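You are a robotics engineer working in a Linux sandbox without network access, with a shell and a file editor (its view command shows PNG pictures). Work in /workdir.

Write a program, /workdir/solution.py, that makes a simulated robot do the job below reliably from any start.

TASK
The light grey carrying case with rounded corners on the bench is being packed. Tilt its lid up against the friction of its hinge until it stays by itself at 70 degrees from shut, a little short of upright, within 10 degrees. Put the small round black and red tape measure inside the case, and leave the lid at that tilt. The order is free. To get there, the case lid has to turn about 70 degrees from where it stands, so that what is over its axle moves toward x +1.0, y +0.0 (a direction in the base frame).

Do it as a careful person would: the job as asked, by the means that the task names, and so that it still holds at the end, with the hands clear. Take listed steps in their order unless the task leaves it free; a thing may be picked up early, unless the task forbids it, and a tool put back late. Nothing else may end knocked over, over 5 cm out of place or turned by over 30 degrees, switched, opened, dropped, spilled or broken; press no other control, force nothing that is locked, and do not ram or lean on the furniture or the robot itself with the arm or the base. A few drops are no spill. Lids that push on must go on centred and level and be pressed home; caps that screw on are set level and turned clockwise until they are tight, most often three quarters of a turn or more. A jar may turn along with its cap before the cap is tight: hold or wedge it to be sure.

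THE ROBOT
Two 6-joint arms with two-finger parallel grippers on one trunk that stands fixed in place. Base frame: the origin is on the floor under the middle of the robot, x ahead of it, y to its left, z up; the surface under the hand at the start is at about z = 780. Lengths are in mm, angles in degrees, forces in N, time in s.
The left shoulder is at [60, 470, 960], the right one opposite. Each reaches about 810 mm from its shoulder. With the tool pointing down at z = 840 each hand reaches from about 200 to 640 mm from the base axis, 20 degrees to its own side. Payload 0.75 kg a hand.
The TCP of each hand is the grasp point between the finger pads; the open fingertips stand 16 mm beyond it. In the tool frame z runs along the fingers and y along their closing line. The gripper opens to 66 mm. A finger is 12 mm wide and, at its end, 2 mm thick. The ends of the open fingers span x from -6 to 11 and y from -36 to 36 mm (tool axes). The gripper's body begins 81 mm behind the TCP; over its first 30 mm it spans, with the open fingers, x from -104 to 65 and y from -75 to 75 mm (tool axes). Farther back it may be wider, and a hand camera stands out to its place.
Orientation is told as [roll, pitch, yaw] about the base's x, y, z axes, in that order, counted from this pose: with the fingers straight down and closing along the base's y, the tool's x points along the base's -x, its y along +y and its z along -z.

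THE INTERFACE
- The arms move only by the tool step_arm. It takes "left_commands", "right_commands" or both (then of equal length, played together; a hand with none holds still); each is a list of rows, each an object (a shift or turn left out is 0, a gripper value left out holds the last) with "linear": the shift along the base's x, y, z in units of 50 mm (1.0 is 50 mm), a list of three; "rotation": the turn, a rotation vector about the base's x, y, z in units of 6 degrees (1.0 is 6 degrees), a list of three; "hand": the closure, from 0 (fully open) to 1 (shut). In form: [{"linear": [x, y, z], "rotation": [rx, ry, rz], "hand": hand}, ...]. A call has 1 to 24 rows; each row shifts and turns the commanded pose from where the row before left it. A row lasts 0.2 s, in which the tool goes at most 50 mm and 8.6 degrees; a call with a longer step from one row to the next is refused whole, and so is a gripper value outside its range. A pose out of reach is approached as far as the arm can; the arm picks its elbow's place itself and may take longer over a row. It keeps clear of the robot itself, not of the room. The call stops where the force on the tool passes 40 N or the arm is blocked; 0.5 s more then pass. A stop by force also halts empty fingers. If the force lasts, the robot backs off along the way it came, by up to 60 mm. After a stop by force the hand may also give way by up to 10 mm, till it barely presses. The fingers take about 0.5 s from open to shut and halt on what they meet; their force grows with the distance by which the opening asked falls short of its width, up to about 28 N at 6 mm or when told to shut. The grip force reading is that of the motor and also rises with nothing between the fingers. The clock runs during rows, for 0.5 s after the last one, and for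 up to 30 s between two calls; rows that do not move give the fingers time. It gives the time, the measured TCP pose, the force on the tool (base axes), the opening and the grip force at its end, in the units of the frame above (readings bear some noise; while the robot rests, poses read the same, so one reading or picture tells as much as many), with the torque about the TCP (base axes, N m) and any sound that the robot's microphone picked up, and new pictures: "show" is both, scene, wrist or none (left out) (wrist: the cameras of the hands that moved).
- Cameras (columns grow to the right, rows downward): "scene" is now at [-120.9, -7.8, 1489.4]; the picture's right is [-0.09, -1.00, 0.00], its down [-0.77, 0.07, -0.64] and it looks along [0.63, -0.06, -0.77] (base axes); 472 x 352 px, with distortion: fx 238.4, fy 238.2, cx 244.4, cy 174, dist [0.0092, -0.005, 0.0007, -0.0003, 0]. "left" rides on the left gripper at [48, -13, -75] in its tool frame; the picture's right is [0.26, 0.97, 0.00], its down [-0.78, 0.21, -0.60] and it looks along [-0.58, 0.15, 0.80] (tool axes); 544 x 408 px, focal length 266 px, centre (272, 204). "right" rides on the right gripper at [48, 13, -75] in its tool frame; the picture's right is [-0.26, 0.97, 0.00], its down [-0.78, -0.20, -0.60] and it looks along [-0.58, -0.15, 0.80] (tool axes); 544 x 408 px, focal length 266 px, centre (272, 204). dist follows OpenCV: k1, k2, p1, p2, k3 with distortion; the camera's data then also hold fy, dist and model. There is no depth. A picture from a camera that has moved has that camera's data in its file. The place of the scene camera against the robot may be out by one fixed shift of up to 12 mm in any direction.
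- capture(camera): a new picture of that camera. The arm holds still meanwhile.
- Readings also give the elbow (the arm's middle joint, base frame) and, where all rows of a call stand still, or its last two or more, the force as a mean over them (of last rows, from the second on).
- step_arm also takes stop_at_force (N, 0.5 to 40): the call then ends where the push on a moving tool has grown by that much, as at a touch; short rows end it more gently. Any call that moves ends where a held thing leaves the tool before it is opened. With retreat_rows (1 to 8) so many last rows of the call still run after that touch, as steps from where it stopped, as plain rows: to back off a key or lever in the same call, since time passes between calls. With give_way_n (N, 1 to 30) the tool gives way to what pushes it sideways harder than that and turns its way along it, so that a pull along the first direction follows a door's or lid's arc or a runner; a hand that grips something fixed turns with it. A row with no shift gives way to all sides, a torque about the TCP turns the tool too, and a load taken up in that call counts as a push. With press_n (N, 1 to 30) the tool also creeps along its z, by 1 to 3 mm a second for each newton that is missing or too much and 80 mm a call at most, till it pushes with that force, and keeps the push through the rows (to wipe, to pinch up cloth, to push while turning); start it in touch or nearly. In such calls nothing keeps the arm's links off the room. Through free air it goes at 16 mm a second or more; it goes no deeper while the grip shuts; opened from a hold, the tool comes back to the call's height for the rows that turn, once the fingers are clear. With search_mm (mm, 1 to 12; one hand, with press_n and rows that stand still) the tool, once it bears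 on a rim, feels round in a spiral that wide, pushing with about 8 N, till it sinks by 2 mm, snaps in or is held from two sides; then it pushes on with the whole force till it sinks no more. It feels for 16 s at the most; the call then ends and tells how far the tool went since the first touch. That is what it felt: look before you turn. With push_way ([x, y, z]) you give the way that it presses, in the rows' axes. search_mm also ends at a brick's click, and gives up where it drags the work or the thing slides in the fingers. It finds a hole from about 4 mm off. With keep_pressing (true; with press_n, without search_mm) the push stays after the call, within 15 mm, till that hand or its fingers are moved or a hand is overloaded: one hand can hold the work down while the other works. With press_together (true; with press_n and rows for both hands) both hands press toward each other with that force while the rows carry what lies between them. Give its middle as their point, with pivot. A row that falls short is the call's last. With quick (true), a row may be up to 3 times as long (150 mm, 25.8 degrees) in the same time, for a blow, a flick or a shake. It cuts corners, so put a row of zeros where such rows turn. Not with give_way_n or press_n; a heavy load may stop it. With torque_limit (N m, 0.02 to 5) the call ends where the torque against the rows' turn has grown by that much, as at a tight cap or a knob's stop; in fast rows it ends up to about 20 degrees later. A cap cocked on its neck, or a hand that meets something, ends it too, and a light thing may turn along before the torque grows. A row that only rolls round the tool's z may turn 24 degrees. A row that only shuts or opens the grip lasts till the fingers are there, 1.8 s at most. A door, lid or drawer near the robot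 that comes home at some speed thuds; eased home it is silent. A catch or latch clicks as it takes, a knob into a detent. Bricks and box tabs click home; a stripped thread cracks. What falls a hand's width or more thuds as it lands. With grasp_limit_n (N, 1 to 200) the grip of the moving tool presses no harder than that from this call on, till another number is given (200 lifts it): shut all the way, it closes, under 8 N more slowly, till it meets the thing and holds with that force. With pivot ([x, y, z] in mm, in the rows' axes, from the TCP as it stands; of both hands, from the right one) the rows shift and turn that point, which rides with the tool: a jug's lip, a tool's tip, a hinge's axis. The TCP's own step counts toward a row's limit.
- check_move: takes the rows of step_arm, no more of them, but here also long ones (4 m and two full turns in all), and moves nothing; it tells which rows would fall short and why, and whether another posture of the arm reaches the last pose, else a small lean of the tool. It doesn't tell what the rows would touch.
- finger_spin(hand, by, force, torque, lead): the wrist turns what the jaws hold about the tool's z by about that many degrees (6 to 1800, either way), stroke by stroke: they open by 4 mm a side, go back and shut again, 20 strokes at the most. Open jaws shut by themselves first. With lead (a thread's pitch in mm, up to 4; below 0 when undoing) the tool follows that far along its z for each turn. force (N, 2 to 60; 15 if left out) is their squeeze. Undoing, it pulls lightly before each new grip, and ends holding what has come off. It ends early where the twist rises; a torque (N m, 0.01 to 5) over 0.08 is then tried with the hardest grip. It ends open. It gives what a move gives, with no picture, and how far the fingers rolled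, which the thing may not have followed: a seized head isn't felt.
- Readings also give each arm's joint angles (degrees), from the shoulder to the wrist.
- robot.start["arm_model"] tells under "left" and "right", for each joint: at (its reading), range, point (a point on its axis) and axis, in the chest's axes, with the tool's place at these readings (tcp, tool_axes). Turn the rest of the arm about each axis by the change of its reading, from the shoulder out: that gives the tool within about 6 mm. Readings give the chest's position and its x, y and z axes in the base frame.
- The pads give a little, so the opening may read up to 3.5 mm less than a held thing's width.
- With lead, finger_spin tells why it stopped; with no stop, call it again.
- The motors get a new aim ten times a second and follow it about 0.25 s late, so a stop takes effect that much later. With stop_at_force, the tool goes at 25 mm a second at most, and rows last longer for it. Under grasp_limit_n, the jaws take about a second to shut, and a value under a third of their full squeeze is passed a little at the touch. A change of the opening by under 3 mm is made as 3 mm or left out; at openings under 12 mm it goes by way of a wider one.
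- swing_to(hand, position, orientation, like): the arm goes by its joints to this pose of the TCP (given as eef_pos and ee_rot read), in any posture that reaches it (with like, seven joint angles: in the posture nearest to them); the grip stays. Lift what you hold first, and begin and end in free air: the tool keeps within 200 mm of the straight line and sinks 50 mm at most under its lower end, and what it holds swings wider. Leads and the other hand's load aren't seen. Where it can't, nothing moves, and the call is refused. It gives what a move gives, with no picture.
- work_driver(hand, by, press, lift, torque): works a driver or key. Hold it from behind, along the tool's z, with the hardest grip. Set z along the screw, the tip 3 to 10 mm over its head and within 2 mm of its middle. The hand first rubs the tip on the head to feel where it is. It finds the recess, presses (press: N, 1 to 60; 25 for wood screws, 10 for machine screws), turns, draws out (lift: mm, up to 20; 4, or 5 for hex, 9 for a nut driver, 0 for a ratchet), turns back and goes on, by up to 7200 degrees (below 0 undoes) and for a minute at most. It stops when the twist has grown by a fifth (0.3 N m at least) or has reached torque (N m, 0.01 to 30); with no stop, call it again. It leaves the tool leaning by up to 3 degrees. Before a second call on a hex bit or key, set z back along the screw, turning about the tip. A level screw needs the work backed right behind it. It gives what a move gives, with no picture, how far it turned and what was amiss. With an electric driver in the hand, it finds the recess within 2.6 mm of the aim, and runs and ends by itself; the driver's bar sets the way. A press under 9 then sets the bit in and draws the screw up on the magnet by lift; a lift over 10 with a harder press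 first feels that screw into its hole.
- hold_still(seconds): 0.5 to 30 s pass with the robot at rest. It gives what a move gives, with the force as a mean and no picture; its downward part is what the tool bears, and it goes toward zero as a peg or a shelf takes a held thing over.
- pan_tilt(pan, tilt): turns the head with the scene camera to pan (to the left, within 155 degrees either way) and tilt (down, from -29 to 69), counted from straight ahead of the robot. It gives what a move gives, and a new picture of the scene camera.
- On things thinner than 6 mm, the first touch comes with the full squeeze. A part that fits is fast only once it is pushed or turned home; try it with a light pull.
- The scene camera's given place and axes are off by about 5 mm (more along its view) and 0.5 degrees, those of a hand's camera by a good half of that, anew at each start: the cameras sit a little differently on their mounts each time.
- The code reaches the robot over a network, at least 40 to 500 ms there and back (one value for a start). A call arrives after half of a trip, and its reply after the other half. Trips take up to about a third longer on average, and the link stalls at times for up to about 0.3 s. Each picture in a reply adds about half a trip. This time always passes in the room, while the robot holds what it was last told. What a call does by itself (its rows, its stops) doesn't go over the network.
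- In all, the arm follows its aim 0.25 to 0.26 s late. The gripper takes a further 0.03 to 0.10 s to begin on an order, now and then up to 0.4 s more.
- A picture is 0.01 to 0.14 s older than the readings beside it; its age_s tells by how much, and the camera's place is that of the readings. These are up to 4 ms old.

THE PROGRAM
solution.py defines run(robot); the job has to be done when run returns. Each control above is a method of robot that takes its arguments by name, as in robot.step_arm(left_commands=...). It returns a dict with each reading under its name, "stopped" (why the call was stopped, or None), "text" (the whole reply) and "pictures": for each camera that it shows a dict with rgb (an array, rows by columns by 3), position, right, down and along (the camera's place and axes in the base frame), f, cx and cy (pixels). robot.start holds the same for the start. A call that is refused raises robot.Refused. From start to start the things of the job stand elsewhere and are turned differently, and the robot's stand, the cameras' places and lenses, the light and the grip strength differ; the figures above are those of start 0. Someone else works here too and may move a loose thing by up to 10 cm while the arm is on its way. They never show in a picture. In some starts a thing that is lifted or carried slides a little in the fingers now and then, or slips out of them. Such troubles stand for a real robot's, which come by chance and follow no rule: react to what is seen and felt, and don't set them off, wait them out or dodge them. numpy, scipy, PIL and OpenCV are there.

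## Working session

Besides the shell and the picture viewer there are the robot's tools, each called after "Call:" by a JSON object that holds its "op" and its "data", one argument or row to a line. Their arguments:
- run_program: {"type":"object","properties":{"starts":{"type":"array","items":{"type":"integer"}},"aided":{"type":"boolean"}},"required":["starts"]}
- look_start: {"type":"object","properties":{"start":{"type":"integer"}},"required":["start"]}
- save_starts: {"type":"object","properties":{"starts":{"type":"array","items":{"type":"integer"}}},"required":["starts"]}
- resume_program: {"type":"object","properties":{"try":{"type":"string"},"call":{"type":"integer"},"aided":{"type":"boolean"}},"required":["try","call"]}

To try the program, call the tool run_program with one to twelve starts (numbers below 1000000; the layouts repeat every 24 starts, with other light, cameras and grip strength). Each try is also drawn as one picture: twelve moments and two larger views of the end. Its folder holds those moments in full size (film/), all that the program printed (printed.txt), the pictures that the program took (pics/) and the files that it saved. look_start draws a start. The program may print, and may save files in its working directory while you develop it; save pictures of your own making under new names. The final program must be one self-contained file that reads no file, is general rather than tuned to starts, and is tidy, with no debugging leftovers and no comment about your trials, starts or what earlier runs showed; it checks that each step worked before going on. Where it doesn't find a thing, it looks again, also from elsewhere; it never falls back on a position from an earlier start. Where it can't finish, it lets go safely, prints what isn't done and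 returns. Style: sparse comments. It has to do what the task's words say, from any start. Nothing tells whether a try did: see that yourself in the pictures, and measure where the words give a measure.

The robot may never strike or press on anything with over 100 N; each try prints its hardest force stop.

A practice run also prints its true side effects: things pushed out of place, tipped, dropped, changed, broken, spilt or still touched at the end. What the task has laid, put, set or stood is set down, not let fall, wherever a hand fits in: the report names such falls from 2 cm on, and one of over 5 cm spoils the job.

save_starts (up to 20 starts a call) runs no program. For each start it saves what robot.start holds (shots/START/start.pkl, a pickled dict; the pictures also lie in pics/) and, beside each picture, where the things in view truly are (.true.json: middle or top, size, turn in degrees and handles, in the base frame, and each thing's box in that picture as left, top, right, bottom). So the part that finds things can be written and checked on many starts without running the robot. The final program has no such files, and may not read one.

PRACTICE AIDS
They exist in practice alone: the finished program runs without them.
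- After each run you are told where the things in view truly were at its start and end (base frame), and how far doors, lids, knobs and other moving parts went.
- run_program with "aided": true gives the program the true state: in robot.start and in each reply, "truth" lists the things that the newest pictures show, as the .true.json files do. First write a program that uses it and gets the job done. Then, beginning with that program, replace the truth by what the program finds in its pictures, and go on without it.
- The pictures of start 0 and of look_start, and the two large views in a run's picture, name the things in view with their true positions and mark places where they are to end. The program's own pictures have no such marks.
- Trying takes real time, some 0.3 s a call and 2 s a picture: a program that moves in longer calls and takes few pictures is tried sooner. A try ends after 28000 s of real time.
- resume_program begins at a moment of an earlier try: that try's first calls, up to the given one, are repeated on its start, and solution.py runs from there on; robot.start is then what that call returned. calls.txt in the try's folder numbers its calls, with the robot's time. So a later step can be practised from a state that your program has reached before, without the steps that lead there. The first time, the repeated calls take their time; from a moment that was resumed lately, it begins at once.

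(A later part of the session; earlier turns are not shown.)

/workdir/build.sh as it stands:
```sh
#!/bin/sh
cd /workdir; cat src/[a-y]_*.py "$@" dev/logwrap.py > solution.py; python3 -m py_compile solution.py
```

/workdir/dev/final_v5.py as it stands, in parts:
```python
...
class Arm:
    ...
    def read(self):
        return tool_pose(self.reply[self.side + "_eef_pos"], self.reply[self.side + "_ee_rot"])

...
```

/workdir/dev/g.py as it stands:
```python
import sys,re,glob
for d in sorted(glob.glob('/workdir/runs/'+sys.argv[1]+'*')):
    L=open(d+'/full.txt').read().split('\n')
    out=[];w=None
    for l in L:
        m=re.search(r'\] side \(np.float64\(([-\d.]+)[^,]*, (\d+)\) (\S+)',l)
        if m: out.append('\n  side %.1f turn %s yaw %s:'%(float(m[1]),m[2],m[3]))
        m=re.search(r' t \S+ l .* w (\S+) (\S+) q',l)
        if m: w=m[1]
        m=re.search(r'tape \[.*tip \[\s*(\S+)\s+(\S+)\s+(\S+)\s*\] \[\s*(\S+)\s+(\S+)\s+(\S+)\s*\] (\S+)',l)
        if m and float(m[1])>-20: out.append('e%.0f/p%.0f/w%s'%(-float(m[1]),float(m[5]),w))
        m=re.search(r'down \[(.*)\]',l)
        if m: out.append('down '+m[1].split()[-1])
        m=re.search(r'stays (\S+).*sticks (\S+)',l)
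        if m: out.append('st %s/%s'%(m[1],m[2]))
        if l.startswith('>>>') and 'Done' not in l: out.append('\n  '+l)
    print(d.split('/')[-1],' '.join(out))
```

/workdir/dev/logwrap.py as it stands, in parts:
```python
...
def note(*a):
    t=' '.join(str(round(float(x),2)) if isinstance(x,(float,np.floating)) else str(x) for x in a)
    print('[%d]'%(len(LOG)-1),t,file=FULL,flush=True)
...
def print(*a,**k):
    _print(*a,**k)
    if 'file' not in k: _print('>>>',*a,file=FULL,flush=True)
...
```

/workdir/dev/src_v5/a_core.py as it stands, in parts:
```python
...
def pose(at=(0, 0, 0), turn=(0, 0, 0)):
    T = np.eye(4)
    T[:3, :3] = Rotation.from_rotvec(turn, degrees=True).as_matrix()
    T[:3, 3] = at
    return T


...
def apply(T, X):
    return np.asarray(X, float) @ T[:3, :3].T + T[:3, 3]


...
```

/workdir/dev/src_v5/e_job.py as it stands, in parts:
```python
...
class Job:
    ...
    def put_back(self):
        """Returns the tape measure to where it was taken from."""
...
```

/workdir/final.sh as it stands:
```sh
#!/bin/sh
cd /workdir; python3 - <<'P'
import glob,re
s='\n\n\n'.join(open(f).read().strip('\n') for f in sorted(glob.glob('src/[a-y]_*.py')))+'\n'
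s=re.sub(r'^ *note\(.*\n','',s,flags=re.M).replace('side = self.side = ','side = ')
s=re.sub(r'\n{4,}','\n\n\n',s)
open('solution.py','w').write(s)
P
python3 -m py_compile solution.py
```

```bash
cd /workdir && python3 - <<'E'
import glob,json,numpy as np,sys,importlib.util,re
from PIL import Image
spec=importlib.util.spec_from_file_location('s','dev/final_v5.py');S=importlib.util.module_from_spec(spec);spec.loader.exec_module(S)
print(open('runs/032_start53/calls.txt').read()[:300])
print(open(sorted(glob.glob('runs/032_start53/pics/*left.json'))[0]).read()[:600])
for r in ('032_start53','033_start67'):
    print(r,[f.split('/')[-1][:-4] for f in sorted(glob.glob(f'runs/{r}/pics/*.png'))])
E
```

```text
1 2.9 s step_arm
2 4.3 s pan_tilt
3 17.4 s step_arm
4 17.6 s capture
5 19.8 s step_arm
6 19.9 s capture
7 21.6 s step_arm
8 22.9 s step_arm
9 23.0 s capture
10 24.8 s step_arm
11 25.9 s step_arm
12 26.0 s capture
13 28.2 s step_arm
14 29.6 s step_arm
15 31.4 s step_arm
16 33.8 s step_arm
17 36.0 s s
{"position": [254.0, 457.7, 1258.3], "right": [-0.2562, 0.9666, 0.0028], "down": [0.7797, 0.205, 0.5916], "along": [0.5713, 0.1538, -0.8062], "f": 265.7, "cx": 272.0, "cy": 204.0, "age_s": 0.087}
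032_start53 ['000_left', '000_right', '000_scene', '002_scene', '005_right', '007_right', '011_right', '014_right', '035_scene', '038_left', '041_left', '044_left', '046_left', '050_left', '052_left', '054_left', '057_left', '061_left', '067_scene', '070_left', '072_left', '075_left', '077_left', '082_left', '084_left', '088_left', '091_left', '094_left', '098_left', '100_left', '104_left', '115_left', '121_scene', '124_left']
033_start67 ['000_left', '000_right', '000_scene', '002_scene', '005_right', '007_right', '011_right', '014_right', '036_scene', '039_left', '042_left', '045_left', '047_left', '051_left', '054_left', '059_left', '062_left', '065_left', '072_scene', '075_left', '077_left', '080_left', '082_left', '087_left', '091_left', '096_left', '098_left', '102_left', '105_left', '108_left', '111_left', '121_left', '127_scene', '129_left']
```

Call:
{"op": "run_program", "data": {
  "starts": [1001,2034,3067,4100,5133,6166,7199,8232,9265,10298,11331,12364]
}}

```text
start 1001: the program ran to its end; ended at 159 s after 73 calls; force stops 0; side effects: none; picture: runs/034_start1001/film.png
truly, at the start (base frame, mm): case lid middle [492.0, -40.0, 894.0], turned to -0.0 degrees (shut 0.0, open 105.0); tape measure middle [364.0, 172.0, 795.0], turned 154.0 degrees; regulator lead middle [370.0, 458.0, 782.0]; receiver module middle [370.0, 418.0, 784.0], turned 120.0 degrees; receiver lead middle [364.0, 352.0, 782.0]; voltage regulator middle [447.0, 426.0, 784.0], turned 160.0 degrees; antistatic bag middle [460.0, 547.0, 788.0], turned 180.0 degrees; three-way socket wrench middle [439.0, 366.0, 788.0], turned 112.0 degrees; antistatic bag middle [431.0, 590.0, 786.0], turned 180.0 degrees; silver hex driver middle [462.0, 285.0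, 790.0], turned -14.0 degrees; servo lead middle [473.0, 353.0, 782.0]; battery strap middle [338.0, 246.0, 781.0], its own corners [[381.0, 227.0, 781.0], [306.0, 279.0, 781.0], [296.0, 267.0, 779.0], [371.0, 215.0, 781.0]], 100% lying open
truly, at the end (base frame, mm): case lid middle [597.0, -39.0, 982.0], turned to 71.3 degrees (shut 0.0, open 105.0); tape measure middle [469.0, 29.0, 801.0], turned -116.0 degrees; grey carrying case top [497.0, -38.0, 786.0], turned -1.0 degrees; receiver module middle [370.0, 418.0, 784.0], turned 120.0 degrees; receiver lead middle [364.0, 352.0, 782.0]; regulator lead middle [370.0, 458.0, 782.0]; three-way socket wrench middle [439.0, 366.0, 788.0], turned 112.0 degrees; silver hex driver middle [462.0, 285.0, 790.0], turned -14.0 degrees; voltage regulator middle [447.0, 426.0, 784.0], turned 160.0 degrees; battery strap middle [338.0, 246.0, 781.0], its own corners [[381.0, 227.0, 781.0], [306.0, 279.0, 781.0], [296.0, 267.0, 779.0], [371.0, 215.0, 781.0]], 100% lying open; servo lead middle [473.0, 353.0, 782.0]; antistatic bag middle [460.0, 547.0, 788.0], turned 180.0 degrees; antistatic bag middle [431.0, 590.0, 786.0], turned 180.0 degrees; rubber bung middle [479.0, 232.0, 784.0], turned -180.0 degrees
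truly, parts that move: case lid turns from 0 (shut) to 105 (open) degrees: -0 at the start, -0 to 71.4 on the way, 71.3 at the end
Done: the tape measure is in the case and the lid stands at 72 degrees.

start 2034: the program ran to its end; ended at 159 s after 74 calls; force stops 0; side effects: none; picture: runs/034_start2034/film.png
truly, at the start (base frame, mm): case lid middle [492.0, -90.0, 894.0], turned to -0.0 degrees (shut 0.0, open 105.0); tape measure middle [420.0, 126.0, 796.0], turned -85.0 degrees; regulator lead middle [370.0, 407.0, 782.0]; receiver module middle [371.0, 368.0, 784.0], turned 120.0 degrees; antistatic bag middle [431.0, 540.0, 786.0], turned 180.0 degrees; antistatic bag middle [460.0, 497.0, 788.0], turned 180.0 degrees; voltage regulator middle [447.0, 376.0, 784.0], turned 160.0 degrees; grey carrying case middle [483.0, -90.0, 824.0], turned 0.0 degrees; receiver lead middle [365.0, 302.0, 782.0]
truly, at the end (base frame, mm): case lid middle [598.0, -89.0, 982.0], turned to 71.5 degrees (shut 0.0, open 105.0); tape measure middle [473.0, -24.0, 801.0], turned -136.0 degrees; grey carrying case top [497.0, -88.0, 786.0], turned -1.0 degrees; receiver module middle [371.0, 368.0, 784.0], turned 120.0 degrees; regulator lead middle [370.0, 407.0, 782.0]; receiver lead middle [365.0, 302.0, 782.0]; voltage regulator middle [447.0, 376.0, 784.0], turned 160.0 degrees; three-way socket wrench middle [439.0, 316.0, 788.0], turned 112.0 degrees; antistatic bag middle [460.0, 497.0, 788.0], turned 180.0 degrees; silver hex driver middle [462.0, 234.0, 790.0], turned -14.0 degrees; antistatic bag middle [431.0, 540.0, 786.0], turned 180.0 degrees; servo lead middle [473.0, 303.0, 782.0]; battery strap middle [338.0, 196.0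, 781.0], its own corners [[381.0, 177.0, 781.0], [306.0, 229.0, 781.0], [296.0, 217.0, 779.0], [371.0, 165.0, 781.0]], 100% lying open
truly, parts that move: case lid turns from 0 (shut) to 105 (open) degrees: -0 at the start, -0 to 71.5 on the way, 71.5 at the end
Done: the tape measure is in the case and the lid stands at 72 degrees.

start 3067: the program ran to its end; ended at 178 s after 75 calls; force stops 0; side effects: none; picture: runs/034_start3067/film.png
truly, at the start (base frame, mm): case lid middle [492.0, -40.0, 894.0], turned to -0.0 degrees (shut 0.0, open 105.0); tape measure middle [343.0, 191.0, 795.0], turned -44.0 degrees; battery strap middle [338.0, 246.0, 781.0], its own corners [[381.0, 227.0, 781.0], [306.0, 279.0, 781.0], [296.0, 267.0, 779.0], [371.0, 215.0, 781.0]], 100% lying open; grey carrying case middle [483.0, -40.0, 824.0], turned 0.0 degrees
truly, at the end (base frame, mm): case lid middle [596.0, -39.0, 982.0], turned to 70.3 degrees (shut 0.0, open 105.0); tape measure middle [462.0, 29.0, 801.0], turned 40.0 degrees; grey carrying case top [497.0, -37.0, 786.0], turned -1.0 degrees; receiver module middle [371.0, 418.0, 784.0], turned 120.0 degrees; receiver lead middle [365.0, 352.0, 782.0]; regulator lead middle [370.0, 457.0, 782.0]; three-way socket wrench middle [439.0, 366.0, 788.0], turned 112.0 degrees; silver hex driver middle [462.0, 284.0, 790.0], turned -14.0 degrees; voltage regulator middle [447.0, 426.0, 784.0], turned 160.0 degrees; battery strap middle [338.0, 246.0, 781.0], its own corners [[381.0, 227.0, 781.0], [306.0, 279.0, 781.0], [296.0, 267.0, 779.0], [371.0, 215.0, 781.0]], 100% lying open; antistatic bag middle [460.0, 547.0, 788.0], turned 180.0 degrees; antistatic bag middle [431.0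, 590.0, 786.0], turned 180.0 degrees
truly, parts that move: case lid turns from 0 (shut) to 105 (open) degrees: -0 at the start, -0 to 70.4 on the way, 70.3 at the end
Done: the tape measure is in the case and the lid stands at 72 degrees.

start 4100: the program ran to its end; ended at 319 s after 158 calls; force stops 0; side effects: none; picture: runs/034_start4100/film.png
truly, at the start (base frame, mm): case lid middle [492.0, -40.0, 894.0], turned to -0.0 degrees (shut 0.0, open 105.0); tape measure middle [343.0, 195.0, 795.0], turned 17.0 degrees; battery strap middle [339.0, 247.0, 781.0], its own corners [[383.0, 229.0, 782.0], [306.0, 278.0, 781.0], [296.0, 266.0, 779.0], [373.0, 217.0, 781.0]], 100% lying open
truly, at the end (base frame, mm): case lid middle [596.0, -39.0, 982.0], turned to 71.5 degrees (shut 0.0, open 105.0); tape measure middle [465.0, 25.0, 801.0], turned 72.0 degrees; grey carrying case top [496.0, -38.0, 786.0], turned -1.0 degrees; receiver module middle [370.0, 418.0, 784.0], turned 120.0 degrees; receiver lead middle [364.0, 352.0, 782.0]; regulator lead middle [370.0, 458.0, 782.0]; three-way socket wrench middle [439.0, 366.0, 788.0], turned 112.0 degrees; silver hex driver middle [462.0, 285.0, 790.0], turned -14.0 degrees; voltage regulator middle [447.0, 426.0, 784.0], turned 160.0 degrees; battery strap middle [340.0, 248.0, 781.0], its own corners [[385.0, 233.0, 782.0], [305.0, 278.0, 781.0], [296.0, 265.0, 779.0], [375.0, 221.0, 781.0]], 100% lying open; antistatic bag middle [460.0, 547.0, 788.0], turned 180.0 degrees; antistatic bag middle [431.0, 590.0, 786.0], turned 180.0 degrees; rubber bung middle [479.0, 232.0, 784.0], turned -180.0 degrees
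truly, parts that move: case lid turns from 0 (shut) to 105 (open) degrees: -0 at the start, -0 to 71.5 on the way, 71.5 at the end
Trouble: the left arm: stopped in row 5 (left hand): the held thing left the tool; the commanded pose is now the measured one
Trouble: the left arm: stopped in row 5 (left hand): the held thing left the tool; the commanded pose is now the measured one
Trouble: the left arm: stopped in row 5 (left hand): the held thing left the tool; the commanded pose is now the measured one
Done: the tape measure is in the case and the lid stands at 72 degrees.

start 5133: the program ran to its end; ended at 167 s after 78 calls; force stops 0; side effects: none; picture: runs/034_start5133/film.png
truly, at the start (base frame, mm): case lid middle [492.0, -40.0, 894.0], turned to -0.0 degrees (shut 0.0, open 105.0); tape measure middle [412.0, 174.0, 795.0], turned 40.0 degrees; battery strap middle [338.0, 246.0, 781.0], its own corners [[381.0, 227.0, 781.0], [306.0, 279.0, 781.0], [296.0, 267.0, 779.0], [371.0, 215.0, 781.0]], 100% lying open
truly, at the end (base frame, mm): case lid middle [598.0, -39.0, 982.0], turned to 72.2 degrees (shut 0.0, open 105.0); tape measure middle [469.0, 25.0, 801.0], turned 89.0 degrees; grey carrying case top [496.0, -39.0, 786.0], turned -1.0 degrees; receiver module middle [371.0, 418.0, 784.0], turned 120.0 degrees; receiver lead middle [365.0, 352.0, 782.0]; regulator lead middle [370.0, 457.0, 782.0]; three-way socket wrench middle [439.0, 366.0, 788.0], turned 112.0 degrees; silver hex driver middle [462.0, 284.0, 790.0], turned -14.0 degrees; voltage regulator middle [447.0, 426.0, 784.0], turned 160.0 degrees; battery strap middle [338.0, 246.0, 781.0], its own corners [[381.0, 227.0, 781.0], [306.0,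 279.0, 781.0], [296.0, 267.0, 779.0], [371.0, 215.0, 781.0]], 100% lying open; antistatic bag middle [460.0, 547.0, 788.0], turned 180.0 degrees; antistatic bag middle [431.0, 590.0, 786.0], turned 180.0 degrees
truly, parts that move: case lid turns from 0 (shut) to 105 (open) degrees: -0 at the start, -0 to 72.2 on the way, 72.2 at the end
Done: the tape measure is in the case and the lid stands at 74 degrees.

start 6166: the program ran to its end; ended at 162 s after 80 calls; force stops 0; side effects: none; picture: runs/034_start6166/film.png
truly, at the start (base frame, mm): case lid middle [492.0, -90.0, 894.0], turned to -0.0 degrees (shut 0.0, open 105.0); tape measure middle [342.0, 137.0, 795.0], turned 35.0 degrees; regulator lead middle [370.0, 408.0, 782.0]; receiver module middle [370.0, 368.0, 784.0], turned 120.0 degrees; antistatic bag middle [431.0, 540.0, 786.0], turned 180.0 degrees; antistatic bag middle [460.0, 497.0, 788.0], turned 180.0 degrees; grey carrying case middle [483.0, -90.0, 824.0], turned 0.0 degrees; voltage regulator middle [447.0, 376.0, 784.0], turned 160.0 degrees; receiver lead middle [364.0, 302.0, 782.0]
truly, at the end (base frame, mm): case lid middle [597.0, -89.0, 982.0], turned to 70.3 degrees (shut 0.0, open 105.0); tape measure middle [481.0, -21.0, 801.0], turned 6.0 degrees; grey carrying case top [499.0, -87.0, 786.0], turned -1.0 degrees; receiver module middle [370.0, 368.0, 784.0], turned 120.0 degrees; regulator lead middle [370.0, 408.0, 782.0]; receiver lead middle [364.0, 302.0, 782.0]; voltage regulator middle [447.0, 376.0, 784.0], turned 160.0 degrees; three-way socket wrench middle [439.0, 316.0, 788.0], turned 112.0 degrees; silver hex driver middle [462.0, 235.0, 790.0], turned -14.0 degrees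; antistatic bag middle [460.0, 497.0, 788.0], turned 180.0 degrees; antistatic bag middle [431.0, 540.0, 786.0], turned 180.0 degrees; battery strap middle [338.0, 196.0, 781.0], its own corners [[381.0, 177.0, 781.0], [306.0, 229.0, 781.0], [296.0, 217.0, 779.0], [371.0, 165.0, 781.0]], 100% lying open
truly, parts that move: case lid turns from 0 (shut) to 105 (open) degrees: -0 at the start, -0 to 70.4 on the way, 70.3 at the end
Done: the tape measure is in the case and the lid stands at 71 degrees.

start 7199: the program ran to its end; ended at 157 s after 76 calls; force stops 0; side effects: none; picture: runs/034_start7199/film.png
truly, at the start (base frame, mm): case lid middle [492.0, -40.0, 894.0], turned to -0.0 degrees (shut 0.0, open 105.0); tape measure middle [356.0, 176.0, 795.0], turned -73.0 degrees; battery strap middle [338.0, 246.0, 781.0], its own corners [[381.0, 227.0, 781.0], [306.0, 279.0, 781.0], [296.0, 267.0, 779.0], [371.0, 215.0, 781.0]], 100% lying open; grey carrying case middle [483.0, -40.0, 824.0], turned 0.0 degrees
truly, at the end (base frame, mm): case lid middle [597.0, -38.0, 982.0], turned to 69.6 degrees (shut 0.0, open 105.0); tape measure middle [465.0, 27.0, 801.0], turned -63.0 degrees; grey carrying case top [500.0, -35.0, 786.0], turned -2.0 degrees; receiver module middle [370.0, 418.0, 784.0], turned 120.0 degrees; regulator lead middle [370.0, 458.0, 782.0]; receiver lead middle [364.0, 352.0, 782.0]; three-way socket wrench middle [439.0, 366.0, 788.0], turned 112.0 degrees; voltage regulator middle [447.0, 426.0, 784.0], turned 160.0 degrees; silver hex driver middle [462.0, 285.0, 790.0], turned -14.0 degrees; battery strap middle [338.0, 246.0, 781.0], its own corners [[381.0, 227.0, 781.0], [306.0, 279.0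, 781.0], [296.0, 267.0, 779.0], [371.0, 215.0, 781.0]], 100% lying open; antistatic bag middle [460.0, 547.0, 788.0], turned 180.0 degrees; antistatic bag middle [431.0, 590.0, 786.0], turned 180.0 degrees; rubber bung middle [479.0, 232.0, 784.0], turned -180.0 degrees
truly, parts that move: case lid turns from 0 (shut) to 105 (open) degrees: -0 at the start, -0 to 69.8 on the way, 69.6 at the end
Done: the tape measure is in the case and the lid stands at 70 degrees.

start 8232: the program ran to its end; ended at 157 s after 73 calls; force stops 0; side effects: none; picture: runs/034_start8232/film.png
truly, at the start (base frame, mm): case lid middle [492.0, -90.0, 894.0], turned to -0.0 degrees (shut 0.0, open 105.0); tape measure middle [337.0, 144.0, 795.0], turned -155.0 degrees; regulator lead middle [370.0, 408.0, 782.0]; receiver module middle [370.0, 368.0, 784.0], turned 120.0 degrees; antistatic bag middle [431.0, 540.0, 786.0], turned 180.0 degrees; antistatic bag middle [460.0, 497.0, 788.0], turned 180.0 degrees; voltage regulator middle [447.0, 376.0, 784.0], turned 160.0 degrees; receiver lead middle [364.0, 302.0, 782.0]; grey carrying case middle [483.0, -90.0, 824.0], turned 0.0 degrees
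truly, at the end (base frame, mm): case lid middle [597.0, -89.0, 982.0], turned to 70.7 degrees (shut 0.0, open 105.0); tape measure middle [482.0, -13.0, 801.0], turned 179.0 degrees; grey carrying case top [498.0, -87.0, 786.0], turned -1.0 degrees; receiver module middle [370.0, 368.0, 784.0], turned 120.0 degrees; regulator lead middle [370.0, 408.0, 782.0]; receiver lead middle [364.0, 302.0, 782.0]; voltage regulator middle [447.0, 376.0, 784.0], turned 160.0 degrees; three-way socket wrench middle [439.0, 316.0, 788.0], turned 112.0 degrees; antistatic bag middle [460.0, 497.0, 788.0], turned 180.0 degrees; silver hex driver middle [462.0, 235.0, 790.0], turned -14.0 degrees; antistatic bag middle [431.0, 540.0, 786.0], turned 180.0 degrees; servo lead middle [473.0, 303.0, 782.0]; battery strap middle [338.0, 196.0, 781.0], its own corners [[381.0, 177.0, 781.0], [306.0, 229.0, 781.0], [296.0, 217.0, 779.0], [371.0, 165.0, 781.0]], 100% lying open
truly, parts that move: case lid turns from 0 (shut) to 105 (open) degrees: -0 at the start, -0 to 70.7 on the way, 70.7 at the end
Done: the tape measure is in the case and the lid stands at 71 degrees.

start 9265: the program ran to its end; ended at 146 s after 72 calls; force stops 0; side effects: none; picture: runs/034_start9265/film.png
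truly, at the start (base frame, mm): case lid middle [542.0, -40.0, 894.0], turned to -0.0 degrees (shut 0.0, open 105.0); tape measure middle [392.0, 182.0, 795.0], turned 168.0 degrees; battery strap middle [388.0, 246.0, 781.0], its own corners [[431.0, 227.0, 781.0], [356.0, 279.0, 781.0], [346.0, 267.0, 779.0], [421.0, 215.0, 781.0]], 100% lying open
truly, at the end (base frame, mm): case lid middle [648.0, -39.0, 982.0], turned to 72.0 degrees (shut 0.0, open 105.0); tape measure middle [517.0, 30.0, 801.0], turned -121.0 degrees; grey carrying case top [547.0, -38.0, 786.0], turned -1.0 degrees; receiver module middle [420.0, 418.0, 784.0], turned 120.0 degrees; receiver lead middle [414.0, 352.0, 782.0]; regulator lead middle [420.0, 458.0, 782.0]; battery strap middle [388.0, 246.0, 781.0], its own corners [[431.0, 227.0, 781.0], [356.0, 279.0, 781.0], [346.0, 267.0, 779.0], [421.0, 215.0, 781.0]], 100% lying open; three-way socket wrench middle [489.0, 366.0, 788.0], turned 112.0 degrees; silver hex driver middle [512.0, 285.0, 790.0], turned -14.0 degrees; voltage regulator middle [497.0, 426.0, 784.0], turned 160.0 degrees; antistatic bag middle [510.0, 547.0, 788.0], turned 180.0 degrees
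truly, parts that move: case lid turns from 0 (shut) to 105 (open) degrees: -0 at the start, -0 to 72 on the way, 72 at the end
Done: the tape measure is in the case and the lid stands at 72 degrees.

start 10298: the program ran to its end; ended at 144 s after 71 calls; force stops 0; side effects: none; picture: runs/034_start10298/film.png
truly, at the start (base frame, mm): case lid middle [492.0, -90.0, 894.0], turned to -0.0 degrees (shut 0.0, open 105.0); tape measure middle [394.0, 144.0, 796.0], turned 116.0 degrees; regulator lead middle [370.0, 407.0, 782.0]; receiver module middle [371.0, 368.0, 784.0], turned 120.0 degrees; antistatic bag middle [431.0, 540.0, 786.0], turned 180.0 degrees; antistatic bag middle [460.0, 497.0, 788.0], turned 180.0 degrees; voltage regulator middle [447.0, 376.0, 784.0], turned 160.0 degrees; receiver lead middle [365.0, 302.0, 782.0]
truly, at the end (base frame, mm): case lid middle [598.0, -89.0, 982.0], turned to 70.8 degrees (shut 0.0, open 105.0); tape measure middle [474.0, -26.0, 801.0], turned 47.0 degrees; grey carrying case top [499.0, -88.0, 786.0], turned -1.0 degrees; receiver module middle [371.0, 368.0, 784.0], turned 120.0 degrees; regulator lead middle [370.0, 407.0, 782.0]; receiver lead middle [365.0, 302.0, 782.0]; voltage regulator middle [447.0, 376.0, 784.0], turned 160.0 degrees; three-way socket wrench middle [439.0, 316.0, 788.0], turned 112.0 degrees; antistatic bag middle [460.0, 497.0, 788.0], turned 180.0 degrees; silver hex driver middle [462.0, 234.0, 790.0], turned -14.0 degrees; antistatic bag middle [431.0, 540.0, 786.0], turned 180.0 degrees; battery strap middle [338.0, 197.0, 781.0], its own corners [[381.0, 178.0, 781.0], [306.0, 229.0, 781.0], [295.0, 217.0, 779.0], [371.0, 166.0, 781.0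]], 100% lying open
truly, parts that move: case lid turns from 0 (shut) to 105 (open) degrees: -0 at the start, -0 to 70.8 on the way, 70.8 at the end
Done: the tape measure is in the case and the lid stands at 71 degrees.

start 11331: the program ran to its end; ended at 145 s after 72 calls; force stops 0; side effects: none; picture: runs/034_start11331/film.png
truly, at the start (base frame, mm): case lid middle [492.0, -90.0, 894.0], turned to -0.0 degrees (shut 0.0, open 105.0); tape measure middle [345.0, 135.0, 795.0], turned -148.0 degrees; regulator lead middle [370.0, 407.0, 782.0]; receiver module middle [371.0, 368.0, 784.0], turned 120.0 degrees; antistatic bag middle [431.0, 540.0, 786.0], turned 180.0 degrees; antistatic bag middle [460.0, 497.0, 788.0], turned 180.0 degrees; voltage regulator middle [447.0, 376.0, 784.0], turned 160.0 degrees; receiver lead middle [365.0, 302.0, 782.0]; grey carrying case middle [483.0, -90.0, 824.0], turned 0.0 degrees
truly, at the end (base frame, mm): case lid middle [596.0, -89.0, 982.0], turned to 70.1 degrees (shut 0.0, open 105.0); tape measure middle [474.0, -20.0, 801.0], turned 179.0 degrees; grey carrying case top [498.0, -88.0, 786.0], turned -1.0 degrees; receiver module middle [371.0, 368.0, 784.0], turned 120.0 degrees; regulator lead middle [370.0, 407.0, 782.0]; receiver lead middle [365.0, 302.0, 782.0]; voltage regulator middle [447.0, 376.0, 784.0], turned 160.0 degrees; three-way socket wrench middle [439.0, 316.0, 788.0], turned 112.0 degrees; antistatic bag middle [460.0, 497.0, 788.0], turned 180.0 degrees; silver hex driver middle [462.0, 234.0, 790.0], turned -14.0 degrees; antistatic bag middle [431.0, 540.0, 786.0], turned 180.0 degrees; servo lead middle [473.0, 303.0, 782.0]; battery strap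 middle [338.0, 196.0, 781.0], its own corners [[381.0, 177.0, 781.0], [306.0, 229.0, 781.0], [296.0, 217.0, 779.0], [371.0, 165.0, 781.0]], 100% lying open
truly, parts that move: case lid turns from 0 (shut) to 105 (open) degrees: -0 at the start, -0 to 70.2 on the way, 70.1 at the end
Done: the tape measure is in the case and the lid stands at 70 degrees.

start 12364: the program ran to its end; ended at 188 s after 75 calls; force stops 0; side effects: none; picture: runs/034_start12364/film.png
truly, at the start (base frame, mm): case lid middle [492.0, -40.0, 894.0], turned to -0.0 degrees (shut 0.0, open 105.0); tape measure middle [359.0, 186.0, 796.0], turned 129.0 degrees; regulator lead middle [370.0, 457.0, 782.0]; receiver module middle [371.0, 418.0, 784.0], turned 120.0 degrees; receiver lead middle [365.0, 352.0, 782.0]; voltage regulator middle [447.0, 426.0, 784.0], turned 160.0 degrees; antistatic bag middle [460.0, 547.0, 788.0], turned 180.0 degrees; three-way socket wrench middle [439.0, 366.0, 788.0], turned 112.0 degrees; antistatic bag middle [431.0, 590.0, 786.0], turned 180.0 degrees; grey carrying case middle [483.0, -40.0, 824.0], turned 0.0 degrees; silver hex driver middle [462.0, 284.0, 790.0], turned -14.0 degrees
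truly, at the end (base frame, mm): case lid middle [595.0, -39.0, 982.0], turned to 70.0 degrees (shut 0.0, open 105.0); tape measure middle [468.0, 18.0, 801.0], turned -143.0 degrees; grey carrying case top [498.0, -37.0, 786.0], turned -1.0 degrees; receiver module middle [371.0, 418.0, 784.0], turned 120.0 degrees; receiver lead middle [365.0, 352.0, 782.0]; regulator lead middle [370.0, 457.0, 782.0]; three-way socket wrench middle [439.0, 366.0, 788.0], turned 112.0 degrees; silver hex driver middle [462.0, 284.0, 790.0], turned -14.0 degrees; voltage regulator middle [447.0, 426.0, 784.0], turned 160.0 degrees; battery strap middle [338.0, 246.0, 781.0], its own corners [[381.0, 227.0, 781.0], [307.0, 279.0, 781.0], [296.0, 267.0, 779.0], [371.0, 215.0, 781.0]], 100% lying open; servo lead middle [474.0, 353.0, 782.0]; antistatic bag middle [460.0, 547.0, 788.0], turned 180.0 degrees; antistatic bag middle [431.0, 590.0, 786.0], turned 180.0 degrees
truly, parts that move: case lid turns from 0 (shut) to 105 (open) degrees: -0 at the start, -0 to 70 on the way, 70 at the end
Done: the tape measure is in the case and the lid stands at 70 degrees.
```

```bash
cd /workdir && ls runs/034_start4100/pics/*.png | xargs -n1 basename | tr '\n' ' '; echo; awk '$1>=55 && $1<=70' runs/034_start4100/calls.txt | tr '\n' ';'; ./build.sh
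```

```text
000_left.png 000_right.png 000_scene.png 002_scene.png 005_right.png 007_right.png 011_right.png 013_right.png 034_scene.png 037_left.png 040_left.png 043_left.png 045_left.png 050_left.png 052_left.png 057_left.png 059_left.png 062_left.png 065_left.png 072_scene.png 075_left.png 077_left.png 080_left.png 082_left.png 087_left.png 089_left.png 093_left.png 096_left.png 098_left.png 101_left.png 107_scene.png 110_left.png 112_left.png 115_left.png 117_left.png 119_left.png 121_left.png 124_left.png 126_left.png 128_left.png 135_scene.png 137_left.png 140_left.png 142_left.png 144_left.png 149_left.png 151_left.png 153_left.png 155_left.png 157_left.png 161_left.png 164_left.png 166_left.png 171_left.png 178_left.png 184_scene.png 186_left.png 
55 112.3 s step_arm;56 115.2 s step_arm;57 116.4 s pan_tilt;58 127.9 s step_arm;59 128.0 s capture;60 133.1 s step_arm;61 133.3 s capture;62 139.6 s step_arm;63 139.7 s capture;64 143.1 s step_arm;65 143.3 s capture;66 145.2 s step_arm;67 146.4 s step_arm;68 147.5 s step_arm;69 147.7 s capture;70 149.9 s step_arm;
```

Call:
{"op": "run_program", "data": {
  "starts": [4100,53,67],
  "aided": true
}}

```text
start 4100: the program ran to its end; ended at 159 s after 75 calls; force stops 0; side effects: none; picture: runs/035_start4100/film.png
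truly, at the start (base frame, mm): case lid middle [492.0, -40.0, 894.0], turned to -0.0 degrees (shut 0.0, open 105.0); tape measure middle [343.0, 195.0, 795.0], turned 17.0 degrees; battery strap middle [339.0, 247.0, 781.0], its own corners [[383.0, 229.0, 782.0], [306.0, 278.0, 781.0], [296.0, 266.0, 779.0], [373.0, 217.0, 781.0]], 100% lying open
truly, at the end (base frame, mm): case lid middle [596.0, -39.0, 982.0], turned to 71.6 degrees (shut 0.0, open 105.0); tape measure middle [465.0, 26.0, 801.0], turned 72.0 degrees; grey carrying case top [496.0, -38.0, 786.0], turned -1.0 degrees; receiver module middle [370.0, 418.0, 784.0], turned 120.0 degrees; receiver lead middle [364.0, 352.0, 782.0]; regulator lead middle [370.0, 458.0, 782.0]; three-way socket wrench middle [439.0, 366.0, 788.0], turned 112.0 degrees; silver hex driver middle [462.0, 285.0, 790.0], turned -14.0 degrees; voltage regulator middle [447.0, 426.0, 784.0], turned 160.0 degrees; battery strap middle [339.0, 247.0, 781.0], its own corners [[383.0, 229.0, 782.0], [306.0, 278.0, 781.0], [296.0, 266.0, 779.0], [373.0, 217.0, 781.0]], 100% lying open; antistatic bag middle [460.0, 547.0, 788.0], turned 180.0 degrees; antistatic bag middle [431.0, 590.0, 786.0], turned 180.0 degrees; rubber bung middle [479.0, 232.0, 784.0], turned -180.0 degrees
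truly, parts that move: case lid turns from 0 (shut) to 105 (open) degrees: -0 at the start, -0 to 71.7 on the way, 71.6 at the end
Done: the tape measure is in the case and the lid stands at 72 degrees.

start 53: the program ran to its end; ended at 151 s after 71 calls; force stops 0; side effects: none; picture: runs/035_start53/film.png
truly, at the start (base frame, mm): case lid middle [492.0, -90.0, 894.0], turned to -0.0 degrees (shut 0.0, open 105.0); tape measure middle [382.0, 128.0, 795.0], turned 111.0 degrees; regulator lead middle [370.0, 407.0, 782.0]; receiver module middle [371.0, 368.0, 784.0], turned 120.0 degrees; antistatic bag middle [431.0, 540.0, 786.0], turned 180.0 degrees; antistatic bag middle [460.0, 497.0, 788.0], turned 180.0 degrees; grey carrying case middle [483.0, -90.0, 824.0], turned 0.0 degrees; voltage regulator middle [447.0, 376.0, 784.0], turned 160.0 degrees; receiver lead middle [365.0, 302.0, 782.0]
truly, at the end (base frame, mm): case lid middle [596.0, -88.0, 981.0], turned to 69.2 degrees (shut 0.0, open 105.0); tape measure middle [480.0, -17.0, 801.0], turned 45.0 degrees; grey carrying case top [500.0, -86.0, 786.0], turned -1.0 degrees; receiver module middle [371.0, 368.0, 784.0], turned 120.0 degrees; regulator lead middle [370.0, 407.0, 782.0]; receiver lead middle [365.0, 302.0, 782.0]; voltage regulator middle [447.0, 376.0, 784.0], turned 160.0 degrees; three-way socket wrench middle [439.0, 316.0, 788.0], turned 112.0 degrees; antistatic bag middle [460.0, 497.0, 788.0], turned 180.0 degrees; silver hex driver middle [462.0, 234.0, 790.0], turned -14.0 degrees; antistatic bag middle [431.0, 540.0, 786.0], turned 180.0 degrees; servo lead middle [473.0, 303.0, 782.0]; battery strap middle [338.0, 196.0, 781.0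], its own corners [[381.0, 177.0, 781.0], [306.0, 229.0, 781.0], [296.0, 217.0, 779.0], [371.0, 165.0, 781.0]], 100% lying open
truly, parts that move: case lid turns from 0 (shut) to 105 (open) degrees: -0 at the start, -0 to 69.2 on the way, 69.2 at the end
Done: the tape measure is in the case and the lid stands at 70 degrees.

start 67: the program ran to its end; ended at 160 s after 73 calls; force stops 0; side effects: none; picture: runs/035_start67/film.png
truly, at the start (base frame, mm): case lid middle [492.0, -40.0, 894.0], turned to -0.0 degrees (shut 0.0, open 105.0); tape measure middle [343.0, 191.0, 795.0], turned -44.0 degrees; battery strap middle [338.0, 246.0, 781.0], its own corners [[381.0, 227.0, 781.0], [306.0, 279.0, 781.0], [296.0, 267.0, 779.0], [371.0, 215.0, 781.0]], 100% lying open
truly, at the end (base frame, mm): case lid middle [597.0, -39.0, 982.0], turned to 71.6 degrees (shut 0.0, open 105.0); tape measure middle [462.0, 24.0, 801.0], turned 42.0 degrees; grey carrying case top [496.0, -38.0, 786.0], turned -1.0 degrees; receiver module middle [370.0, 418.0, 784.0], turned 120.0 degrees; receiver lead middle [364.0, 352.0, 782.0]; regulator lead middle [370.0, 458.0, 782.0]; three-way socket wrench middle [439.0, 366.0, 788.0], turned 112.0 degrees; silver hex driver middle [462.0, 285.0, 790.0], turned -14.0 degrees; voltage regulator middle [447.0, 426.0, 784.0], turned 160.0 degrees; battery strap middle [338.0, 246.0, 781.0], its own corners [[381.0, 227.0, 781.0], [306.0, 279.0, 781.0], [296.0, 267.0, 779.0], [371.0, 215.0, 781.0]], 100% lying open; antistatic bag middle [460.0, 547.0, 788.0], turned 180.0 degrees; antistatic bag middle [431.0, 590.0, 786.0], turned 180.0 degrees; rubber bung middle [479.0, 232.0, 784.0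], turned -180.0 degrees
truly, parts that move: case lid turns from 0 (shut) to 105 (open) degrees: -0 at the start, -0 to 71.6 on the way, 71.6 at the end
Done: the tape measure is in the case and the lid stands at 72 degrees.
```

```bash
cd /workdir && ./final.sh && cmp solution.py dev/final_v5.py; python3 dev/g.py 035; python3 - <<'E'
from PIL import Image,ImageDraw
n=['059','062','065','080','096','098','101','115','124','126','128','142']
W=Image.new('RGB',(408*4,306*3))
for i,k in enumerate(n):
    im=Image.open(f'runs/034_start4100/pics/{k}_left.png').convert('RGB').resize((408,306))
    ImageDraw.Draw(im).text((5,5),k,fill='yellow')
    W.paste(im,(408*(i%4),306*(i//4)))
W.save('dev/v.png')
E
awk '$1>=44 && $1<=58' runs/034_start4100/calls.txt | tr '\n' ';'; echo; awk '$1>=76 && $1<=112' runs/034_start4100/calls.txt | tr '\n' ';'
```

```text
035_start4100 
  side 11.7 turn 285 yaw 16.5: e12/p0/w66.1 e12/p0/w66.1 e12/p1/w65.1 e12/p0/w65.1 e12/p0/w65.1 e12/p0/w65.1 down 1.4 st 0.87/0.64
035_start53 
  side 8.5 turn 225 yaw 111.52: e11/p-0/w66.1 e11/p-0/w65.0 e11/p-0/w65.0 e11/p-0/w65.0 e11/p0/w65.0 down 0.6 st 0.73/0.3
035_start67 
  side 8.5 turn 135 yaw 135.07: e11/p-0/w66.0 e11/p-0/w65.1 e10/p-1/w65.1 e10/p-1/w65.1 e11/p-0/w65.1 down 1.1 st 0.9/0.85
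44 98.0 s step_arm;45 98.2 s capture;46 100.2 s step_arm;47 100.4 s capture;48 101.9 s step_arm;49 102.1 s capture;50 104.1 s step_arm;51 105.8 s step_arm;52 106.0 s capture;53 108.5 s step_arm;54 110.0 s step_arm;55 112.3 s step_arm;56 115.2 s step_arm;57 116.4 s pan_tilt;58 127.9 s step_arm;
76 156.4 s step_arm;77 156.6 s capture;78 158.2 s step_arm;79 158.4 s capture;80 160.3 s step_arm;81 162.0 s step_arm;82 162.2 s capture;83 164.6 s step_arm;84 166.0 s step_arm;85 167.9 s step_arm;86 170.6 s step_arm;87 171.8 s pan_tilt;88 182.3 s step_arm;89 182.5 s capture;90 187.4 s step_arm;91 187.6 s capture;92 193.2 s step_arm;93 193.3 s capture;94 196.9 s step_arm;95 197.1 s capture;96 199.4 s step_arm;97 199.5 s capture;98 201.7 s step_arm;99 201.9 s capture;100 203.8 s step_arm;101 204.0 s capture;102 206.0 s step_arm;103 206.2 s capture;104 207.8 s step_arm;105 207.9 s capture;106 209.9 s step_arm;107 212.3 s step_arm;108 215.1 s step_arm;109 217.1 s step_arm;110 220.0 s step_arm;111 221.2 s pan_tilt;112 232.0 s step_arm;
```

View /workdir/dev/v.png

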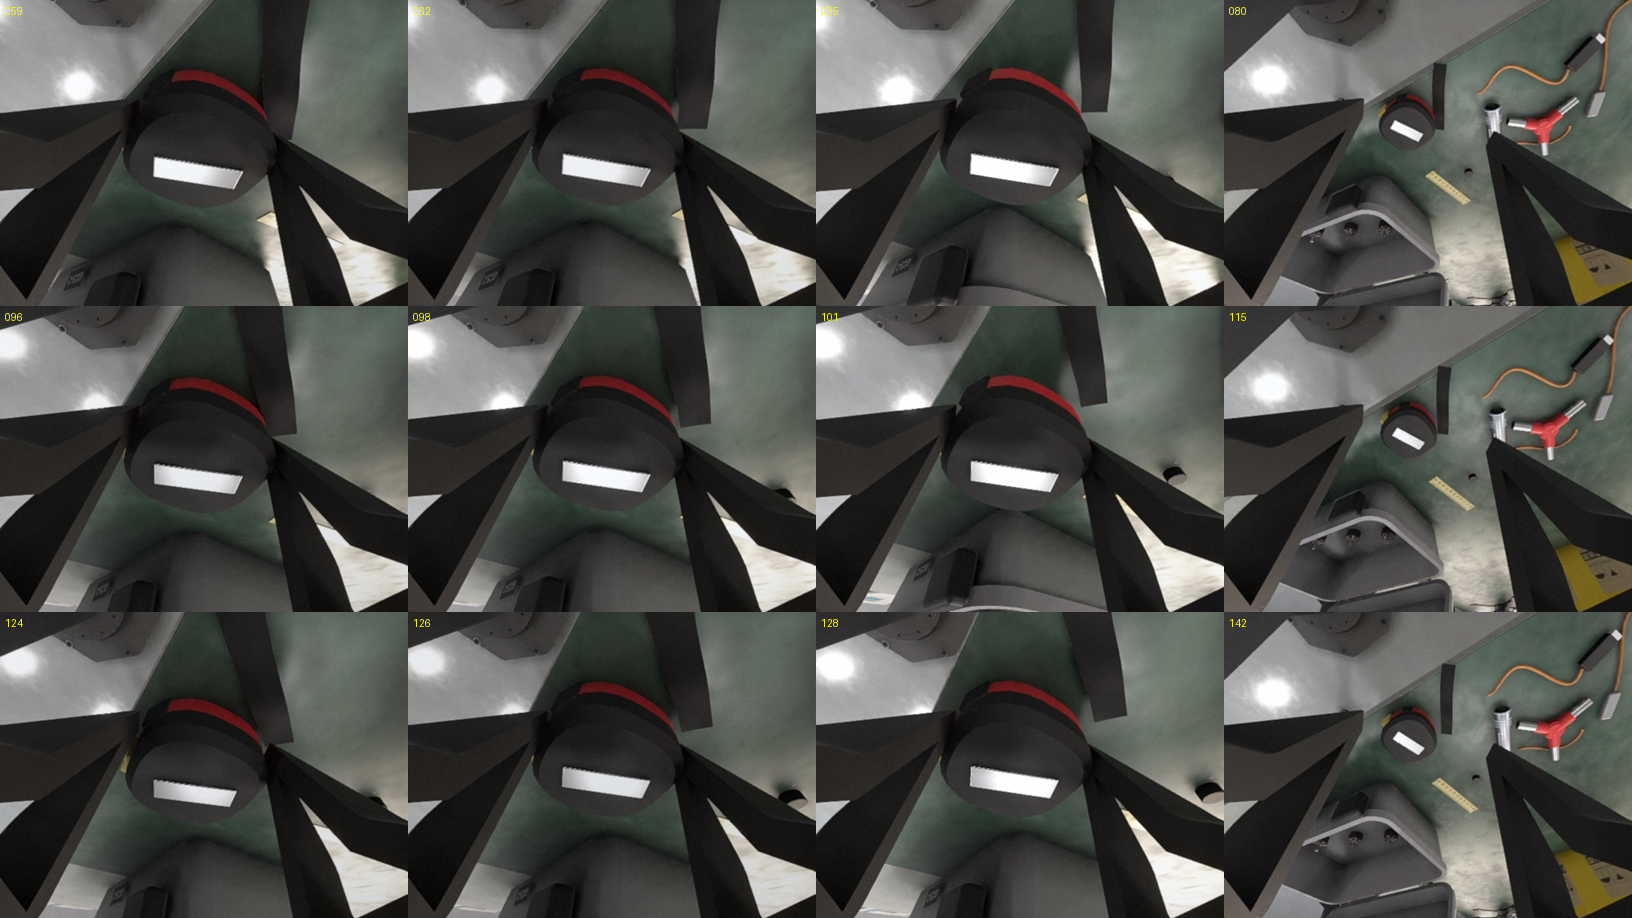

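```bash
cd /workdir && cat > dev/x9.py <<'E'

PLACES=[((-158,150),0),((-160,105),40),((-162,60),-30),((-75,262),20)]
_put=Job.put_in
def _new_put(self):
    if PLACES:
        (x,y),turn=PLACES.pop(0)
        at=apply(self.case,(x,y,0)); at[2]=self.picked_from[2,3]
        self.picked_from=pose(at,(0,0,-5 if x<-150 else -60))
        note('side STAGE',at)
        self.put_back()
        return
    _put(self)
Job.put_in=_new_put
E
./build.sh dev/x9.py
```

```text
(no output)
```

Call:
{"op": "run_program", "data": {
  "starts": [0,2,11],
  "aided": true
}}

```text
start 0: the program ran to its end; ended at 489 s after 220 calls; force stops 0; side effects: none; picture: runs/036_start0/film.png
truly, at the start (base frame, mm): case lid middle [492.0, -90.0, 894.0], turned to -0.0 degrees (shut 0.0, open 105.0); tape measure middle [337.0, 144.0, 795.0], turned -155.0 degrees; regulator lead middle [370.0, 407.0, 782.0]; receiver module middle [371.0, 368.0, 784.0], turned 120.0 degrees; antistatic bag middle [431.0, 540.0, 786.0], turned 180.0 degrees; antistatic bag middle [460.0, 497.0, 788.0], turned 180.0 degrees; grey carrying case middle [483.0, -90.0, 824.0], turned 0.0 degrees; voltage regulator middle [447.0, 376.0, 784.0], turned 160.0 degrees; receiver lead middle [365.0, 302.0, 782.0]
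truly, at the end (base frame, mm): case lid middle [592.0, -89.0, 981.0], turned to 67.8 degrees (shut 0.0, open 105.0); tape measure middle [479.0, -12.0, 801.0], turned -165.0 degrees; grey carrying case top [499.0, -85.0, 786.0], turned -2.0 degrees; receiver module middle [371.0, 368.0, 784.0], turned 120.0 degrees; regulator lead middle [370.0, 407.0, 782.0]; receiver lead middle [365.0, 302.0, 782.0]; voltage regulator middle [447.0, 376.0, 784.0], turned 160.0 degrees; three-way socket wrench middle [439.0, 316.0, 788.0], turned 112.0 degrees; antistatic bag middle [460.0, 497.0, 788.0], turned 180.0 degrees; silver hex driver middle [462.0, 234.0, 790.0], turned -14.0 degrees; antistatic bag middle [431.0, 540.0, 786.0], turned 180.0 degrees; battery strap middle [338.0, 196.0, 781.0], its own corners [[381.0, 177.0, 781.0], [306.0, 229.0, 781.0], [296.0, 217.0, 779.0], [371.0, 165.0, 781.0]], 100% lying open
truly, parts that move: case lid turns from 0 (shut) to 105 (open) degrees: -0 at the start, -0 to 69.6 on the way, 67.8 at the end
Done: the tape measure is in the case and the lid stands at 68 degrees.

start 2: the program ran to its end; ended at 470 s after 233 calls; force stops 0; side effects: none; picture: runs/036_start2/film.png
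truly, at the start (base frame, mm): case lid middle [492.0, -90.0, 894.0], turned to -0.0 degrees (shut 0.0, open 105.0); tape measure middle [394.0, 144.0, 796.0], turned 116.0 degrees; regulator lead middle [370.0, 407.0, 782.0]; receiver module middle [371.0, 368.0, 784.0], turned 120.0 degrees; antistatic bag middle [431.0, 540.0, 786.0], turned 180.0 degrees; antistatic bag middle [460.0, 497.0, 788.0], turned 180.0 degrees; voltage regulator middle [447.0, 376.0, 784.0], turned 160.0 degrees; grey carrying case middle [483.0, -90.0, 824.0], turned 0.0 degrees; receiver lead middle [365.0, 302.0, 782.0]
truly, at the end (base frame, mm): case lid middle [598.0, -99.0, 981.0], turned to 66.6 degrees (shut 0.0, open 105.0); tape measure middle [489.0, -25.0, 801.0], turned 113.0 degrees; grey carrying case top [507.0, -93.0, 786.0], turned -4.0 degrees; receiver module middle [371.0, 368.0, 784.0], turned 120.0 degrees; regulator lead middle [370.0, 407.0, 782.0]; receiver lead middle [365.0, 302.0, 782.0]; voltage regulator middle [447.0, 376.0, 784.0], turned 160.0 degrees; three-way socket wrench middle [439.0, 316.0, 788.0], turned 112.0 degrees; silver hex driver middle [462.0, 234.0, 790.0], turned -14.0 degrees; antistatic bag middle [460.0, 497.0, 788.0], turned 180.0 degrees; antistatic bag middle [431.0, 540.0, 786.0], turned 180.0 degrees; battery strap middle [337.0, 197.0, 781.0], its own corners [[380.0, 179.0, 781.0], [305.0, 230.0, 781.0], [295.0, 218.0, 779.0], [370.0, 167.0, 781.0]], 100% lying open
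truly, parts that move: case lid turns from 0 (shut) to 105 (open) degrees: -0 at the start, -0 to 77 on the way, 66.6 at the end
Trouble: something is in the way under the hand
Trouble: the left arm: stopped in row 5 (left hand): the held thing left the tool; the commanded pose is now the measured one
Done: the tape measure is in the case and the lid stands at 66 degrees.

start 11: the program ran to its end; ended at 449 s after 209 calls; force stops 4, the hardest at 49 N; side effects: tape measure tipped; tape measure is still touched; picture: runs/036_start11/film.png
truly, at the start (base frame, mm): case lid middle [542.0, -40.0, 894.0], turned to -0.0 degrees (shut 0.0, open 105.0); tape measure middle [436.0, 166.0, 795.0], turned -92.0 degrees; battery strap middle [388.0, 246.0, 781.0], its own corners [[431.0, 227.0, 781.0], [356.0, 279.0, 781.0], [346.0, 267.0, 779.0], [421.0, 215.0, 781.0]], 100% lying open
truly, at the end (base frame, mm): case lid middle [647.0, -38.0, 982.0], turned to 70.1 degrees (shut 0.0, open 105.0); tape measure middle [485.0, 232.0, 903.0], turned -153.0 degrees; grey carrying case top [549.0, -36.0, 786.0], turned -1.0 degrees; silver hex driver middle [512.0, 285.0, 790.0], turned -14.0 degrees; rubber bung middle [529.0, 232.0, 784.0], turned -180.0 degrees; short ruler middle [553.0, 184.0, 781.0], turned -166.0 degrees; battery strap middle [388.0, 246.0, 781.0], its own corners [[431.0, 227.0, 781.0], [356.0, 279.0, 781.0], [346.0, 267.0, 779.0], [421.0, 215.0, 781.0]], 100% lying open; three-way socket wrench middle [489.0, 366.0, 788.0], turned 112.0 degrees; servo lead middle [523.0, 353.0, 782.0]; voltage regulator middle [497.0, 426.0, 784.0], turned 160.0 degrees; receiver module middle [420.0, 418.0, 784.0],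 turned 120.0 degrees; brushless motor middle [580.0, 23.0, 803.0], turned 95.0 degrees; regulator lead middle [420.0, 458.0, 782.0]; grey carrying case middle [539.0, -36.0, 824.0], turned -1.0 degrees; brushless motor middle [549.0, -46.0, 803.0], turned 55.0 degrees; antistatic bag middle [510.0, 547.0, 788.0], turned 180.0 degrees
truly, parts that move: case lid turns from 0 (shut) to 105 (open) degrees: -0 at the start, -0 to 70.2 on the way, 70.1 at the end; right carton flap turns from 0 (shut) to 150 (open) degrees: 39.9 at the start, 39.9 to 39.9 on the way, 39.9 at the end
Trouble: the left arm: stopped in row 4 (left hand): the held thing left the tool; the commanded pose is now the measured one
Trouble: the left arm: stopped in row 4 (left hand): the held thing left the tool; the commanded pose is now the measured one
Trouble: the left arm: stopped in row 10 (left hand): the force on the tool passed its limit at 40 N (the readings are from after the stop); the commanded pose is now the measured one
Trouble: the left arm: stopped in row 7 (left hand): the force on the tool passed its limit at 45 N (the readings are from after the stop); the commanded pose is now the measured one
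Trouble: the tape measure is not where it was
Trouble: the tape measure is not where it was
Trouble: the left arm: stopped in row 7 (left hand): the force on the tool passed its limit at 49 N (the readings are from after the stop); the commanded pose is now the measured one
Trouble: the left arm: stopped in row 6 (left hand): the force on the tool passed its limit at 45 N (the readings are from after the stop); the commanded pose is now the measured one
Not done: the tape measure is still in the hand.
```

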